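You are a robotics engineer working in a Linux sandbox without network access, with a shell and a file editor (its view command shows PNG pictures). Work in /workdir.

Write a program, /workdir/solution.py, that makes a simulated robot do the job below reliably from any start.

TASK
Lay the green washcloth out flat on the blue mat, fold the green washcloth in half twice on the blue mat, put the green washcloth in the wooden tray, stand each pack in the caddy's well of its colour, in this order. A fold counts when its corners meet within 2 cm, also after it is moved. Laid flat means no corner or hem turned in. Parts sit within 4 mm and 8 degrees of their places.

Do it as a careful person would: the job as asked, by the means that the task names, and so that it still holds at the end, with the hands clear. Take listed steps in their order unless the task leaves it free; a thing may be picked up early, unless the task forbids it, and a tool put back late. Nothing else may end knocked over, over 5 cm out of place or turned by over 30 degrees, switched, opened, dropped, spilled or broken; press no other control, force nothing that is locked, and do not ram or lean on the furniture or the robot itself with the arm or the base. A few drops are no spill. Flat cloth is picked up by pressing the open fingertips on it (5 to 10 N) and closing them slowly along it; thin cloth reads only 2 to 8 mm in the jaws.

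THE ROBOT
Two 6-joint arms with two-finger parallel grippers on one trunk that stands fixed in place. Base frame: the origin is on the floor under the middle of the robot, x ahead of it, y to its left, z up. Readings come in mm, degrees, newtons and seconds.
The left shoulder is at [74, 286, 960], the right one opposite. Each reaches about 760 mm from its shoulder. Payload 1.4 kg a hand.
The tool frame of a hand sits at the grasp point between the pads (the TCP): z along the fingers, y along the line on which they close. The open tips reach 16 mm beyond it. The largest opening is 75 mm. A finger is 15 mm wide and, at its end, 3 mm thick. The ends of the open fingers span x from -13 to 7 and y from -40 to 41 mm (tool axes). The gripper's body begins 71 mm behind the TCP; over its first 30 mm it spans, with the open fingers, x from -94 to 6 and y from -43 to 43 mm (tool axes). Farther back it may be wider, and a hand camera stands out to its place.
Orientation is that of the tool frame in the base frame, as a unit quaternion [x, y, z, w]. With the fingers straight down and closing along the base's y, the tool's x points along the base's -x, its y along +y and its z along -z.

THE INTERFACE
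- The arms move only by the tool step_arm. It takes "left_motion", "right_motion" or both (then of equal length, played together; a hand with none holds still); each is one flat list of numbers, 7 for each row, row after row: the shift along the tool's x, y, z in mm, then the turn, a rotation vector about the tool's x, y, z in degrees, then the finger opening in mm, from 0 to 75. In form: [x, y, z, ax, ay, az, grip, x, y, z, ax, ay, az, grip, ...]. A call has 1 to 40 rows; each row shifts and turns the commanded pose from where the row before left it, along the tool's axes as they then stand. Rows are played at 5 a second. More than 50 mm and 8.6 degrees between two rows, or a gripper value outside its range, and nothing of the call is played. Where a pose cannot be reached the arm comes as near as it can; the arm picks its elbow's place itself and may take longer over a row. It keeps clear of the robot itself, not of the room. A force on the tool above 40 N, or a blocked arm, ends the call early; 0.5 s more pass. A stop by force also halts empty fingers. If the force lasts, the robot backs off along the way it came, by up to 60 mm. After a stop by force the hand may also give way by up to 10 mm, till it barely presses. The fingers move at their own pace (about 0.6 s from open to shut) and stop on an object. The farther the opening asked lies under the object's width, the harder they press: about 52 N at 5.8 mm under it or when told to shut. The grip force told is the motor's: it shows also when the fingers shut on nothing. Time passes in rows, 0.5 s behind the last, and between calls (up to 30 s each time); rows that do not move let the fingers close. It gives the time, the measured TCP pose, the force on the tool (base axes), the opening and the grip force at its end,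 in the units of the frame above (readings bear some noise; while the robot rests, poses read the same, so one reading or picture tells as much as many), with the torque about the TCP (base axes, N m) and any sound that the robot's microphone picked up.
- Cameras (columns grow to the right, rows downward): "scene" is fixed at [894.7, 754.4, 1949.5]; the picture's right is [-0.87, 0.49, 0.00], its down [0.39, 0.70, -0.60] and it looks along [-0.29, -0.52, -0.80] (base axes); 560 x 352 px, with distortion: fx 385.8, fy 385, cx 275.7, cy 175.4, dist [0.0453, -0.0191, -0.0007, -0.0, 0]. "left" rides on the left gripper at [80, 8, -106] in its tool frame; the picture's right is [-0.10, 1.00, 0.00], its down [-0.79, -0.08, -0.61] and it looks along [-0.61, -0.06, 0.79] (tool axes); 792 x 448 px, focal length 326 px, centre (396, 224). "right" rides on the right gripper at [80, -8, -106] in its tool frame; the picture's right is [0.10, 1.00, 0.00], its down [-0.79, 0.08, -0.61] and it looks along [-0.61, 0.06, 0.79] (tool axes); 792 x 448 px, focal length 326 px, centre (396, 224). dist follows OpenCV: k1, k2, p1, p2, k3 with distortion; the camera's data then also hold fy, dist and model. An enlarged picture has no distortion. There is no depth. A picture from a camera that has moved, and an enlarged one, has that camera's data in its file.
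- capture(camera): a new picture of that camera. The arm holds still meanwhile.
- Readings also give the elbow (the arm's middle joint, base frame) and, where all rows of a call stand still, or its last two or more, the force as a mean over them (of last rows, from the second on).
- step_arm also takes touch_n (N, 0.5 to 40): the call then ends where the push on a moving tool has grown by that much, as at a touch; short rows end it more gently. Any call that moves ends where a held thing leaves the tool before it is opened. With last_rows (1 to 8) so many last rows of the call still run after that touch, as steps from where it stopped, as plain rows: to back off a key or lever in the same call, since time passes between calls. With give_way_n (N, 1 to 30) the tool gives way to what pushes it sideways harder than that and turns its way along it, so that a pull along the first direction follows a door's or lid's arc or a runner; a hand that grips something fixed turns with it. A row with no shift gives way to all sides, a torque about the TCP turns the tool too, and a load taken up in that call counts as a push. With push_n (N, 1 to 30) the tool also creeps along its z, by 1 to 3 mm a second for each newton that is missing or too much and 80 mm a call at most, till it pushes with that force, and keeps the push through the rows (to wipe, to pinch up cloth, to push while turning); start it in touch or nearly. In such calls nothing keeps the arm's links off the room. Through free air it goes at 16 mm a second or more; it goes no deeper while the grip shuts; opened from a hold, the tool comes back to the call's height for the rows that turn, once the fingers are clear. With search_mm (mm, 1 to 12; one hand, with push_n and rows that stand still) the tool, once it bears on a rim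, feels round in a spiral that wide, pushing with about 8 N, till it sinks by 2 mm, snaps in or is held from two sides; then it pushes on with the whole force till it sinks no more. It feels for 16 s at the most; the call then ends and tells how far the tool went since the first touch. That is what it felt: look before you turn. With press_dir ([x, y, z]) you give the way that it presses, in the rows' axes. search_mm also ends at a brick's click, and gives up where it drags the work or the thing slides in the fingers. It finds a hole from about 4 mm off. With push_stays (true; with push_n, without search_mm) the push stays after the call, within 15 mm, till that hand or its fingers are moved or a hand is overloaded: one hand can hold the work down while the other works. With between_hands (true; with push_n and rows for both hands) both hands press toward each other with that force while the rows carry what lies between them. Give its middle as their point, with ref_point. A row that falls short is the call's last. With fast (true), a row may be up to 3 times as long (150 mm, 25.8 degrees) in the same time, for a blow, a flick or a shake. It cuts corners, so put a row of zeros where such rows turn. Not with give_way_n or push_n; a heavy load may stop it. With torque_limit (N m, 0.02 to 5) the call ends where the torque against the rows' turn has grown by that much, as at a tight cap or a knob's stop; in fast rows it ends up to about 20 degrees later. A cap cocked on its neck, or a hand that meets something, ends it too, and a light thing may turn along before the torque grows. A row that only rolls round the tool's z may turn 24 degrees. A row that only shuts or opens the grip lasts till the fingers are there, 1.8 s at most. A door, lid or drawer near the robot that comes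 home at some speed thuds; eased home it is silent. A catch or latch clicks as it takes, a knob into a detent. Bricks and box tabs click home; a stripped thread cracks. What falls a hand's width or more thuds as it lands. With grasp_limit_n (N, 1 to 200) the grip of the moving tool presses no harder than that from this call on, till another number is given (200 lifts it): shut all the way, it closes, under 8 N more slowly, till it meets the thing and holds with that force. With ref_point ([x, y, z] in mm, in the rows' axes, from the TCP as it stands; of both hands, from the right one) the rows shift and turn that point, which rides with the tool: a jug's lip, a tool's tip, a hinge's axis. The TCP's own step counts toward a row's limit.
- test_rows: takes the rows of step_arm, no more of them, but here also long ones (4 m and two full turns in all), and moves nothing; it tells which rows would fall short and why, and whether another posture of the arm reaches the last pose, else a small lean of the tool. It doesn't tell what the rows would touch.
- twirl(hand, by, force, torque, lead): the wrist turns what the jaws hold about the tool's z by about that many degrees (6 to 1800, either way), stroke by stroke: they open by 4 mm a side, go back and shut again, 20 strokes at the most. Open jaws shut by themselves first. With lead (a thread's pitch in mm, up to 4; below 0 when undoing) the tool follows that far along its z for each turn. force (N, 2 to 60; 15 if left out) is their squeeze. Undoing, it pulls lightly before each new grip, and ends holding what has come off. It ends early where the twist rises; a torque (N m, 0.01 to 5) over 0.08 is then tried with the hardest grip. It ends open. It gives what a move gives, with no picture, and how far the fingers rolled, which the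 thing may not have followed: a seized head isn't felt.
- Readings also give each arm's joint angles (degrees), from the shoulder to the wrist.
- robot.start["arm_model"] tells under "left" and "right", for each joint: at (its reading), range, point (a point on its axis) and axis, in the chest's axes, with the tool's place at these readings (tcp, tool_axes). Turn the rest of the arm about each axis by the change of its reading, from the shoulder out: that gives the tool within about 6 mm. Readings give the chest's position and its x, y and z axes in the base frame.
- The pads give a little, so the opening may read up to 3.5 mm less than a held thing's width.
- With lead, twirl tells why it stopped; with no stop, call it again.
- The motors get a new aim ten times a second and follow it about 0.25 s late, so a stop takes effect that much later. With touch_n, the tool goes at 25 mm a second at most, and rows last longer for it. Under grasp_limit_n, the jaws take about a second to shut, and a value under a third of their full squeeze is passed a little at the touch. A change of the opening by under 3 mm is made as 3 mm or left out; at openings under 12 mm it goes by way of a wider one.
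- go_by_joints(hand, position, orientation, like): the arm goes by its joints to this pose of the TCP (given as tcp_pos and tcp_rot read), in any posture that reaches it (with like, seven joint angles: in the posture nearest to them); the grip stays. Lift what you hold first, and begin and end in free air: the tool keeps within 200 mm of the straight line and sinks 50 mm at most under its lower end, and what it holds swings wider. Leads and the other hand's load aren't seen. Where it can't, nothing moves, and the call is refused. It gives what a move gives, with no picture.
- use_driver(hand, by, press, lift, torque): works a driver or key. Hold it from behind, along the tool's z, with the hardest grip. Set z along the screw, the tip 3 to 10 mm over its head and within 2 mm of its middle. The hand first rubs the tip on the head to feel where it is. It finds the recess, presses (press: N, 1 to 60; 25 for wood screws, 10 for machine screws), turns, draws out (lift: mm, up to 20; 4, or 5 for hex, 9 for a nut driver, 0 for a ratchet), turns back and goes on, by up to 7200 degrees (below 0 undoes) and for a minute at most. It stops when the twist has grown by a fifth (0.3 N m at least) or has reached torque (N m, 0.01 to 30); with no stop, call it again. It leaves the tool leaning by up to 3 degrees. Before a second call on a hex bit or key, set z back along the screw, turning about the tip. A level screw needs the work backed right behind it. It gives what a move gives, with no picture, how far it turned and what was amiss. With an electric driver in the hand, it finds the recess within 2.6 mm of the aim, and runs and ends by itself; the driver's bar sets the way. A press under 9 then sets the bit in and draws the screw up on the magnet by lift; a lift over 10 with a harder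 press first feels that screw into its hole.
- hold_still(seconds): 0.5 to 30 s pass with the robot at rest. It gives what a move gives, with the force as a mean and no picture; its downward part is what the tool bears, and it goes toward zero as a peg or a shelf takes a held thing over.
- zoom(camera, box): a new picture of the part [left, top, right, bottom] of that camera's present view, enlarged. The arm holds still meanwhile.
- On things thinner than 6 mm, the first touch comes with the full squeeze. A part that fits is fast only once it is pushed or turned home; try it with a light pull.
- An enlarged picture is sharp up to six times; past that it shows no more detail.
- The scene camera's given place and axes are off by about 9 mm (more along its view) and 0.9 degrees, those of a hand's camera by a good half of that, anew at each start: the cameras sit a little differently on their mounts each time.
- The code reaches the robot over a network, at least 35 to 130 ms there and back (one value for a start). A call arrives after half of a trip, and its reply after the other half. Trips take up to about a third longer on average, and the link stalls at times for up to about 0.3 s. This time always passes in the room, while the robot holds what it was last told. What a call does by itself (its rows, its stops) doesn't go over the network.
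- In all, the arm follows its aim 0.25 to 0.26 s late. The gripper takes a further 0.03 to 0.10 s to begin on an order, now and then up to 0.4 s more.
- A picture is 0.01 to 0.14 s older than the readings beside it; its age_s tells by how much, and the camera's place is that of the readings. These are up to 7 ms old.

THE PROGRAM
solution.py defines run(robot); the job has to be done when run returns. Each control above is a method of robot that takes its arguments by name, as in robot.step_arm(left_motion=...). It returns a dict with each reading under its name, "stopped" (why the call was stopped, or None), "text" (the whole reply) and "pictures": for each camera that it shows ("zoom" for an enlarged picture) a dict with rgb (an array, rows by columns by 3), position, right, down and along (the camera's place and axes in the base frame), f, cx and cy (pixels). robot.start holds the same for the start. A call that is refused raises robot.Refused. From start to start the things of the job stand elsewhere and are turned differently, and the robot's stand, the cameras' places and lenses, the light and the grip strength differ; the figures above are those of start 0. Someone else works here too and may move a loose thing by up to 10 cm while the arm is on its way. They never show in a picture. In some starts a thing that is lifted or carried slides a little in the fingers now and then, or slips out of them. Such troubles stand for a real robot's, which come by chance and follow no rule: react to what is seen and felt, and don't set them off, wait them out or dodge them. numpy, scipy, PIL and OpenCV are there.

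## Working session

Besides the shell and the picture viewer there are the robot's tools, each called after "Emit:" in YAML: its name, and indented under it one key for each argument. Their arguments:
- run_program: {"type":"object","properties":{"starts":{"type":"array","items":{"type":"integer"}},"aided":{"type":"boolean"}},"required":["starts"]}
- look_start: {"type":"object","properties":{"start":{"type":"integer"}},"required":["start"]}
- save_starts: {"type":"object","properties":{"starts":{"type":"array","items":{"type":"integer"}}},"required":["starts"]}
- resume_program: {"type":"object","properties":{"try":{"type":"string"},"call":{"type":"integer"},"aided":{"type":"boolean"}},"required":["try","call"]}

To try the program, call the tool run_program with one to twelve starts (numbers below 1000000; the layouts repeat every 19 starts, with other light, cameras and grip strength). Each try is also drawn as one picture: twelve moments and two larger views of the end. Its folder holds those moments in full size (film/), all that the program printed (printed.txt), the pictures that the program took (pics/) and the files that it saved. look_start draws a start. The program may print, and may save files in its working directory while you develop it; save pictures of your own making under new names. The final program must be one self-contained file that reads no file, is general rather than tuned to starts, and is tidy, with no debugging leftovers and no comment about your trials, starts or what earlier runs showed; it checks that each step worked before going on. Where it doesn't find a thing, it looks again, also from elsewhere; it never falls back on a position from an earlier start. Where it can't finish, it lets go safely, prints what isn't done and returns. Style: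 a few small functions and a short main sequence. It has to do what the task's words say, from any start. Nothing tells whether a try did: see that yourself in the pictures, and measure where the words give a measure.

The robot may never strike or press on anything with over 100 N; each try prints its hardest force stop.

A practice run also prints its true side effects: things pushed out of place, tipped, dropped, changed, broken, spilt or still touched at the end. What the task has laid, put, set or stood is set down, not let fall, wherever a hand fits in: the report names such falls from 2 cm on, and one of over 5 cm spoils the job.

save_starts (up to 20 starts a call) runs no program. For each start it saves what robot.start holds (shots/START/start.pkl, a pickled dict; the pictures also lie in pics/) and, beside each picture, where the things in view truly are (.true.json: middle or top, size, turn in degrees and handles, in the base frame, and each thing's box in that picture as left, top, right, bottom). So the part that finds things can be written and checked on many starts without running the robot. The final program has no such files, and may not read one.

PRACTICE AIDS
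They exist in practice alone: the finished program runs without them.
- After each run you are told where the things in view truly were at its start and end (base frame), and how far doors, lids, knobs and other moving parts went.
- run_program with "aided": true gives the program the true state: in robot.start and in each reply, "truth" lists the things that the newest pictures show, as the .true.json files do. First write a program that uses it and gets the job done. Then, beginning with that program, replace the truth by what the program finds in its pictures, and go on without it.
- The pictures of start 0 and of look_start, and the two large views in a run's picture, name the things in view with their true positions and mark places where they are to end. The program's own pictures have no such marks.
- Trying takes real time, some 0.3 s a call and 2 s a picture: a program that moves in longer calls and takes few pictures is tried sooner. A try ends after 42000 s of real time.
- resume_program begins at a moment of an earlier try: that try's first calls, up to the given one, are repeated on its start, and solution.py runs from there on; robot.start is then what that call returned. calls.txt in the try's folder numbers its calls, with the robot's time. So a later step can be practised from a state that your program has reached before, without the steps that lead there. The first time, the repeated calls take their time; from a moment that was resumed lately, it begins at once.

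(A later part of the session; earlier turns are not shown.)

```bash
cd /workdir && wc -l src/*.py && ls dev | tr '\n' ' '
```

```text
   425 src/a_core.py
   181 src/b_calib.py
    86 src/c_room.py
    88 src/c_sight.py
   130 src/d_pinch.py
   229 src/e_clothsight.py
   367 src/f_cloth.py
   223 src/g_packsight.py
   289 src/h_packs.py
    29 src/i_main.py
  2047 total
base0.py build.sh calfit.pkl calfit.py calmod.py cloth_exp.py colstat.py draw.py e1.py e10.py e11.py e12.py e13.py e14.py e15.py e16.py e17.py e18.py e19.py e2.py e20.py e21.py e22.py e23.py e24.py e25.py e26.py e27.py e28.py e29.py e3.py e30.py e31.py e32.py e33.py e34.py e35.py e36.py e37.py e38.py e39.py e4.py e40.py e41.py e5.py e6.py e7.py e8.py e9.py endstat.py exp_common.py flapstat.py foldstat.py fric.py harness.py hemstat.py kin.py kin0.py layouts.pkl lib.py m1.png m2.png model1.py model2.py model_obs.pkl mont.py o_drag.py o_flap.py o_packs.py o_tray.py o_trunk.py pads.py pinchstat.py pressstat.py queue.json relstat.py sum.sh t_c0.py t_c1.py t_c2.py t_c3.py t_c4.py t_c5.py t_f1.py t_held.py tipstat.py traystat.py undef.py 
```

```bash
cd /workdir && cat src/f_cloth.py
```

```text
# ---------------------------------------------------------------- laying the cloth flat

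CORNER_INSET, HEM_SPAN = 22.0, 192.0
HANGING = [(280, 285), (305, 262)]      # the held hem's way, as (distance from its last place, height)
LAYING = [(255, 220), (140, 120), (55, 46), (15, 20), (15, 10)]


def flat_place(rig):
    return on_mat(rig, np.array([417, max(10, rig.mat[1] - 5)]), CLOTH + np.array([16, 40]))


def is_square(cloth):
    tips = cloth.tips()
    sides, diagonals = (norm(tips - np.roll(tips, k, 0)) for k in (1, 2))
    return cloth.area > 0.965 * CLOTH ** 2 and sides.min() > CLOTH - 12 and diagonals.min() > 1.35 * CLOTH


def lies_flat(rig, cloth):
    """Whether the cloth is a whole square, laid where and how the folds need it."""
    return (is_square(cloth) and abs(cloth.yaw - rig.mat[2]) < 9 and norm(cloth.centre - flat_place(rig)) < 40
            and off_mat(rig, cloth.outline) < 0)


def off_mat(rig, points):
    """How far the farthest of the points lies beyond the mat's edge."""
    return (np.abs((points - rig.mat[:2]) @ turn('z', rig.mat[2])[:2, :2]) - MAT_SIZE / 2).max()


def hem_spot(arm, corner, yaw, way):
    """Where and how a hand takes its corner of the near (way is 1) or the far (-1) hem."""
    point = corner + 15 * way * toward(yaw) - 10 * arm.side * toward(yaw + 90)
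    return point, leaning(arm, point, PINCH_HEIGHTS, yaw - 10 * arm.side * way, most=45)


def hem_effort(rig, corners, way):
    """How awkward it is for the hands to take the hem between a left and a right corner; infinite if they cannot."""
    yaw = heading(corners[0] - corners[1]) - 90
    effort = abs(yaw) / 3
    if abs(yaw) > 62 or corners[:, 0].min() < rig.mat[0] - MAT_SIZE[0] / 2 - 30:
        return np.inf
    for arm, corner in zip(rig.arms, corners):
        point, R = hem_spot(arm, corner, yaw, way)
        if R is None or clearance(tip_pose(point, TABLE, R), 48, cloth_blocks(rig)) < 9:
            return np.inf
        effort += 0.6 * tilt_of(R)
    return effort


def hem_plans(rig, cloth):
    """Hems that lie open along the outline, as (cost, their left and right corner, yaw, way)."""
    for (i, _, blunt), (j, _, blunter) in itertools.permutations(cloth.corners(), 2):
        hem = np.roll(cloth.outline, -i, 0)[:(j - i) % len(cloth.outline) + 1]
        axes = turn('z', heading(hem[-1] - hem[0]))[:2, :2]
        chord, bow = norm(hem[-1] - hem[0]), np.abs((hem - hem[0]) @ axes[:, 1]).max()
        sticks_out = np.abs((cloth.outline - (hem[0] + hem[-1]) / 2) @ axes[:, 0]).max() - CLOTH / 2
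        way = 1 if axes[0, 1] > 0 else -1
        if 236 < 2 * len(hem) < 285 and chord > 220 and bow < 30 and sticks_out < 32 and max(blunt, blunter) < 70:
            corners, doubt = hem[[0, -1]][::way], blunt + blunter + bow + 2 * max(0, sticks_out - 8)
            yield doubt + hem_effort(rig, corners, way), corners, heading(way * axes[:, 1]), way


def take_hem(rig, corners, yaw, way):
    """Pinch both corners of a hem after a close look at each; tells whether both hands hold."""
    spots = {arm: hem_spot(arm, corner, yaw, way) for arm, corner in zip(rig.arms, corners)}
    hover(rig, spots, 48)
    for arm, corner in zip(rig.arms, corners):
        seen = free_corner(rig.look(arm), yaw + arm.side * (90 + 45 * way), corner, 45)
        if seen is not None:
            spots[arm] = spots[arm][0] + seen - corner, spots[arm][1]
    return pinch(rig, spots, corners.mean(0)) or set_down(rig, rig.arms)


def spread_out(rig, way):
    """Lift the held hem till the cloth hangs still, and lay the cloth on the mat by drawing it after the hands."""
    left, right = (arm.tip[:2] for arm in rig.arms)
    start, turned, yaw = (left + right) / 2, heading(left - right) - 90, rig.mat[2]
    trail = way * toward(yaw)
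    hem = flat_place(rig) - trail * CLOTH / 2
    lift = [(start + (hem + 150 * trail - start) * part, turned + wrap(yaw - turned) * part, 70 + 215 * part)
            for part in np.linspace(0, 1, 5)]
    hang, lay = ([(hem + trail * out, yaw, up) for out, up in stops] for stops in (HANGING, LAYING))
    if not (carry_hem(rig, HEM_SPAN, way, lift + hang, rest=6) and carry_hem(rig, HEM_SPAN, way, lay, 30)):
        return set_down(rig, rig.arms)
    let_go(rig, rig.arms, 40, hem)
    return True


def prospect(rig, centre, goal):
    """The effort of taking a near hem once the cloth has been drawn to a goal, where it trails as a square, more or less."""
    efforts = []
    for shift, turned in (([0, 0], 0), ([-20, 0], 7), ([20, 0], -7), ([0, -20], -7), ([0, 20], 7)):
        axis = heading(goal - centre) + turned
        square = rectangle(goal + shift - 150 * toward(axis), (CLOTH, CLOTH), axis + 45)
        to_tray = norm(np.linspace(square, np.roll(square, 1, 0), 5) - rig.tray.centre).min()
        effort = min(hem_effort(rig, square[[k - 1, k]], 1) for k in range(4))
        efforts.append(min(effort, 100) + 0.5 * max(0, 0.6 * TRAY - to_tray))
    return np.mean(efforts)


def is_stack(cloth):
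    return 0.78 * cloth.size.prod() < cloth.area < 0.6 * CLOTH ** 2


def grips_on(rig, cloth):
    """Where to pinch the cloth, as (point, the way inward, doubt, opening); a narrow pinch takes a stack's top layer alone."""
    if is_stack(cloth):     # its free corners are nearest to the left arm
        inwards = [toward(cloth.yaw + angle) for angle in (45, 135, -135, -45)]
        return [(tip + 36 * inward, inward, norm(tip - rig.left.base[:2]), 24) for tip, inward in zip(cloth.tips(), inwards)]
    return ([(cloth.outline[k] + CORNER_INSET * inward, inward, blunt, 50) for k, inward, blunt in cloth.corners()]
            + [(p + 25 * unit(cloth.centre - p), unit(cloth.centre - p), 130, 50) for p in cloth.outline[::40]])


def drag_plans(rig, cloth):
    """Ways to draw the cloth out by a corner, onto the mat or back off it, as (cost, hand, spot, opening, last pose)."""
    blocks = cloth_blocks(rig)
    goals = [rig.mat[:2] + offset for offset in itertools.product(range(-150, 181, 30), range(-120, 91, 30))]
    goals = [(goal, prospect(rig, cloth.centre, goal)) for goal in goals if 280 < goal[0] < 640]
    goals = sorted(goals, key=lambda goal: goal[1])[:24] + [(np.array([max(340, rig.mat[0] - 110), rig.mat[1] + 400]), 90)]
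    for (point, inward, blunt, width), arm in itertools.product(grips_on(rig, cloth), rig.arms):
        for awkward, R in hand_poses(arm, point, PINCH_HEIGHTS, heading(inward), blocks, width, 45, 180)[:1]:
            for goal, dearer in goals:
                against = abs(wrap(heading(goal - point) - heading(point - cloth.centre)))
                cost = blunt + dearer + 0.3 * against + max(0, against - 80) + 0.4 * max(0, 320 - norm(goal - point))
                yaw = yaw_of(R) + np.clip(wrap(heading(cloth.centre - goal) - heading(inward)), -45, 45)
                for later, last in hand_poses(arm, goal, [TABLE + 12], yaw, blocks, 30, 90)[:1]:
                    later += 3 * max(0, tilt_of(last) - 36)
                    yield cost + 0.6 * awkward + 0.3 * later, arm, (point, R), width, tip_pose(goal, TABLE + 28, last)


def drag(rig, arm, spot, width, last, high):
    """Draw the cloth low over the table, where it springs open as it trails; a stack is first hung up."""
    hover(rig, {arm: spot}, width)
    if not pinch(rig, {arm: spot}, layers=1 if width > 30 else 4):
        return set_down(rig, [arm])
    point, R = spot
    way = np.linspace(at(point, TRAY_TOP), at(last[0], TRAY_TOP), 30)
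    high = high or min(block.distance(way).min() for block in cloth_blocks(rig)[1:]) < 25
    if not (rig.move({arm: [tip_pose(point, TABLE + (240 if high else 28), R)]}) and rig.swing({arm: last}, 25, 0)):
        return set_down(rig, [arm])
    rig.move({arm: [shifted(arm.aim, -UP * 16)]}, rest=1)
    let_go(rig, [arm])
    return True


def lay_flat(rig):
    """Draw the cloth open by its corners until a hem can be taken, and lay it out by that; gives its outline."""
    chance, ways = np.random.default_rng(0), []

    def cheapest(plans):
        return min((plan for plan in plans if plan[0] < np.inf), default=None,
                   key=lambda plan: plan[0] + chance.normal(0, 4 * attempt))

    for attempt in range(18):
        cloth = see_cloth(rig)
        share = cloth.area / CLOTH ** 2
        if lies_flat(rig, cloth):
            return cloth
        if is_square(cloth) and attempt % 3 and slide(rig, cloth, flat_place(rig), rig.mat[2] - cloth.yaw):
            continue
        hems = hem_plans(rig, cloth) if len(ways) < 3 and share > 0.55 else ()
        plan = cheapest((cost + 80 * (ways[-1:] == [way]), corners, yaw, way) for cost, corners, yaw, way in hems)
        ways = ways + [plan[-1]] if plan else []
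        if plan:
            take_hem(rig, *plan[1:]) and spread_out(rig, plan[-1])
            continue
        plan = cheapest(drag_plans(rig, cloth))
        if plan:
            drag(rig, *plan[1:], high=share < 0.33 or is_stack(cloth) or attempt % 3 == 2 and share < 0.62)
    raise GiveUp('the washcloth could not be laid flat')


# ---------------------------------------------------------------- folding it and putting it away

TOP_LAYER_SHIFT = 8.5       # leftward; the second fold takes it up
SQUEEZE_TILT = 33           # an upright hand would shear the pad's layers
PAD_INSET, PAD_OPENING = 22.0, 44
FLAP_GRIP, FLAP_FOOT, FLAP_RISE, FLAP_OPENING = np.array([34.0, 17]), np.array([41.0, -28]), 78.0, 54


def take_exactly(rig, arm, cloth, corner, spot, width, layers, thickness, still=None):
    """Pinch near a corner, which the hand's camera first checks from just above; tells whether all layers are held."""
    hover(rig, {arm: spot}, width)
    fit = realign(cloth, rig.look(arm), corner, 100)
    held = fit is not None and pinch(rig, {arm: (spot[0] + fit[:2], spot[1])}, still, layers) and arm.width > thickness
    return held or set_down(rig, [arm])


def fold_once(rig, cloth):
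    """Hang the cloth up by its near corners, lay its free half away from the robot and bring them back onto the free hem."""
    yaw = cloth.yaw
    if not take_hem(rig, cloth.tips()[[3, 0]], yaw, 1):
        return False
    left, right = (arm.tip[:2] for arm in rig.arms)
    hem = (left + right) / 2

    def carry(*stops, step=25.0):
        return carry_hem(rig, norm(left - right), 1, [(hem + out * toward(yaw), yaw, up) for out, up in stops], step)

    if not carry((5, 120), (-25, 270), (-20, 240), (30, 195), (95, 135), (110, 100)):
        return set_down(rig, rig.arms)
    for stop in ((90, 82), (72, 70), (54, 62), (36, 58), (18, 56), (0, 56)):
        if not carry(stop):
            return set_down(rig, rig.arms)
        free = free_hem(rig, yaw)
        if free:
            break
    else:
        return spread_out(rig, 1) and False
    hem, yaw = free
    carry((36, 48))
    hem, yaw = free_hem(rig, yaw) or free
    hem = hem + TOP_LAYER_SHIFT * toward(yaw + 90)
    carry((16, 30), (4.5, 14), step=12)
    rig.settle(rig.arms, 1.5, 1)
    let_go(rig, rig.arms, 40, hem)
    return True


def free_hem(rig, yaw):
    """The middle and the heading of the hem that lies under the two hands; None unless both its corners show."""
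    left = free_corner(rig.look(rig.left), yaw + 135, rig.left.tip, 130)
    right = None if left is None else free_corner(rig.look(rig.right), yaw - 135, rig.right.tip, 130)
    if right is not None and abs(norm(left - right) - CLOTH) < 12:
        return (left + right) / 2, heading(left - right) - 90
    return None


def flap_plan(rig, right, left):
    """The better hand to carry a strip's near right corner onto its near left: (cost, hand, first spot, last spot)."""
    yaw, plans = heading(left - right) - 90, [(np.inf, None, None, None)]
    axes = turn('z', yaw)[:2, :2]
    for arm in rig.arms:
        start, goal = right + axes @ FLAP_GRIP, left + axes @ FLAP_FOOT
        first = leaning(arm, start, PINCH_HEIGHTS, yaw, most=48, roll=7)      # the outer finger reaches down to the mat
        last = leaning(arm, goal, (TABLE + 15, TABLE + 100), yaw, most=48, roll=-50)
        spots = (start, first), (goal, last)
        if all(R is not None and clearance(tip_pose(p, TABLE + 15, R), FLAP_OPENING, cloth_blocks(rig)) > 4 for p, R in spots):
            plans.append((max(72 * abs(first[2, 0]), 93 * abs(last[2, 0])) + 8 * (arm is rig.right), arm, *spots))
    return min(plans, key=lambda plan: plan[0])


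def strip_places(rig, strip):
    """Where on the mat the strip could lie for its fold, as (cost, centre, yaw)."""
    for x, y, yaw in itertools.product(range(-140, 41, 20), range(-20, 41, 12), range(-30, 31, 10)):
        box = rectangle(rig.mat[:2] + [x, y], strip.size, yaw)
        if off_mat(rig, box) < -6:
            effort = 12 + 0.05 * norm(box.mean(0) - strip.centre) + 0.2 * abs(yaw - strip.yaw)
            yield flap_plan(rig, box[0], box[3])[0] + effort, box.mean(0), yaw


def fold_again(rig, strip):
    """Carry the strip's right end over to its left, leaning the hand so that the flap springs open flat."""
    right, left = strip.squared(-135), strip.squared(135)
    across = unit(left - right)
    cost, arm, spot, end = flap_plan(rig, right, left)
    cost = np.inf if off_mat(rig, strip.outline) > 2 else cost
    if cost > 34:
        better, centre, yaw = min(strip_places(rig, strip), key=lambda place: place[0])
        if better < cost and slide(rig, strip, centre, yaw - strip.yaw):
            return False
    if arm is None or not take_exactly(rig, arm, strip, right, spot, FLAP_OPENING, 1, 5.3, left):
        return False
    first, (goal, last) = spot[1], end
    goal = goal + 20 * toward(strip.yaw) * (toward(strip.yaw) @ (last - first)[:2, 2])      # pitching the hand swings the flap's end sideways
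    start = arm.tip[:2]

    def arc(parts, end):
        poses = []
        for part in parts:
            R = between((start, first), (start, last), part)[1]
            point = start + (end - start) * (1 - np.cos(np.pi * part)) / 2
            poses.append((at(point, TABLE + 18 + FLAP_RISE * np.sin(np.pi * part)) - R @ TIP, R))
        return rig.move({arm: poses}, 15, rest=1) and holds(arm)

    if not arc(np.linspace(0.1, 0.8, 8), goal - 15 * across):
        return set_down(rig, [arm])
    moved = np.zeros(3)
    for look in range(4):       # the lower half slides a little with each move of the flap
        fit = realign(strip, rig.look(arm), left, 100, moved)
        change, moved = (0, moved) if fit is None else (norm((fit - moved)[:2]), fit)
        if look and change < 3:
            break
        arc([0.91], goal + moved[:2])
    arc([1], goal + moved[:2])
    rig.settle([arm], 1.5, 1)
    slip_out(rig, arm, 36)
    return True


def tray_plans(rig, arm):
    """Ways to end with the pad inside the tray, as (cost, the way from the held corner across the pad, last pose)."""
    tray, blocks = rig.tray, cloth_blocks(rig)
    for off, nearer, z in itertools.product(range(-45, 46, 5), (0, 12, 24), range(2, 42, 6)):
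        yaw = arm.bearing(tray.centre) + off
        middle = tray.centre - toward(arm.bearing(tray.centre)) * nearer
        corners = (rectangle(middle, (120, 120), yaw + 45) - tray.centre) @ turn('z', tray.yaw)[:2, :2]
        room, point = TRAY / 2 - 5 - np.abs(corners).max(), middle - toward(yaw) * (85 - PAD_INSET)
        R = leaning(arm, point, [TRAY_FLOOR + z], yaw, SQUEEZE_TILT, 62) if room > 8 else None
        if R is not None and clearance(tip_pose(point, TRAY_FLOOR + z, R), PAD_OPENING, blocks) > 6:
            yield 1.2 * z + 0.6 * tilt_of(R) - room + 0.1 * abs(off), toward(yaw), tip_pose(point, TRAY_FLOOR + z, R)


def nearest_in_reach(arm, pose, most_tilt):
    for back in range(0, 300, 8):
        nearer = shifted(pose, -back * at(toward(arm.bearing(pose[0])), 0))
        R = leaning(arm, nearer[0] + nearer[1] @ TIP, [nearer[0][2]], yaw_of(pose[1]), int(tilt_of(pose[1])), most_tilt)
        if R is not None:
            return tip_pose(nearer[0] + nearer[1] @ TIP, nearer[0][2], R)
    return pose


def into_tray(rig, pad):
    """Squeeze the corner where the cloth's four corners lie, and lay the pad in the tray by drawing it back."""
    arm, corner, inward = rig.left, pad.tip(pad.yaw + 135), toward(pad.yaw - 45)
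    see_tray(rig)
    plan = min(tray_plans(rig, arm), key=lambda plan: plan[0], default=None)
    if plan is None:
        raise GiveUp('the wooden tray is out of reach')
    _, across, last = plan
    point = corner + PAD_INSET * inward
    grasps = [facing(pad.yaw - 45, tilt) for tilt in sorted(range(0, 40, 3), key=lambda tilt: abs(tilt - tilt_of(last[1])))]
    grasps = [R for R in grasps for poses in [[tip_pose(point, z, R) for z in PINCH_HEIGHTS]]
              if all(arm.reaches(pose) and clearance(pose, 72, cloth_blocks(rig)) > 9 for pose in poses)]
    if not grasps or not take_exactly(rig, arm, pad, corner, (point, grasps[0]), 72, 4, 3):
        return False
    lay = [nearest_in_reach(arm, shifted(last, at(across * out, up)), 66) for out, up in ((130, 165), (130, 115), (50, 35))]
    lift = [tip_pose(point + inward * out, TABLE + up, grasps[0]) for out, up in ((0, 50), (50, 180))]
    if not (rig.move({arm: lift}, 15) and holds(arm) and rig.swing({arm: lay[0]}, 20) and holds(arm)
            and rig.move({arm: lay[1:] + [last]}, 15, rest=1)):
        return set_down(rig, [arm])
    arm.grip = arm.width
    rig.set_grip([arm], PAD_OPENING, rows=10)
    above = shifted(last, UP * 70)
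    rig.move({arm: [shifted(last, UP * 12 - 15 * last[1][:, 2]), shifted(above, -30 * last[1][:, 2])]}, 12)
    arm.grip = 0.0
    rig.move({arm: [above, tip_pose(last[0] + last[1] @ TIP, TRAY_FLOOR + 10, last[1]), above]}, 10)      # smooths the ridge that the fingers left
    return True


def is_strip(rig, cloth):
    return cloth.fills([115, 240], [150, 288], 32)


def is_pad(rig, cloth):
    return cloth.fills(115, 158, 28)


def is_in_tray(rig, cloth):
    return cloth.fills(112, 165, 32) and norm(cloth.centre - rig.tray.centre) < 50


def put_cloth_away(rig):
    """Lay the cloth flat, fold it twice and put it in the tray; a step that fails is repeated, or all is begun anew."""
    steps = (fold_once, fold_again, into_tray)
    states = ((lies_flat, ONE_LAYER), (is_strip, TWO_LAYERS), (is_pad, FOUR_LAYERS), (is_in_tray, FOUR_LAYERS))
    done, cloth = 0, lay_flat(rig)
    for _ in range(14):
        went = steps[done](rig, cloth)
        done += went
        cloth = see_cloth(rig, states[done][1])
        if not states[done][0](rig, cloth):
            done, cloth = 0, lay_flat(rig)
        if done == len(steps):
            return
    raise GiveUp('the washcloth could not be folded and put in the tray')
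```

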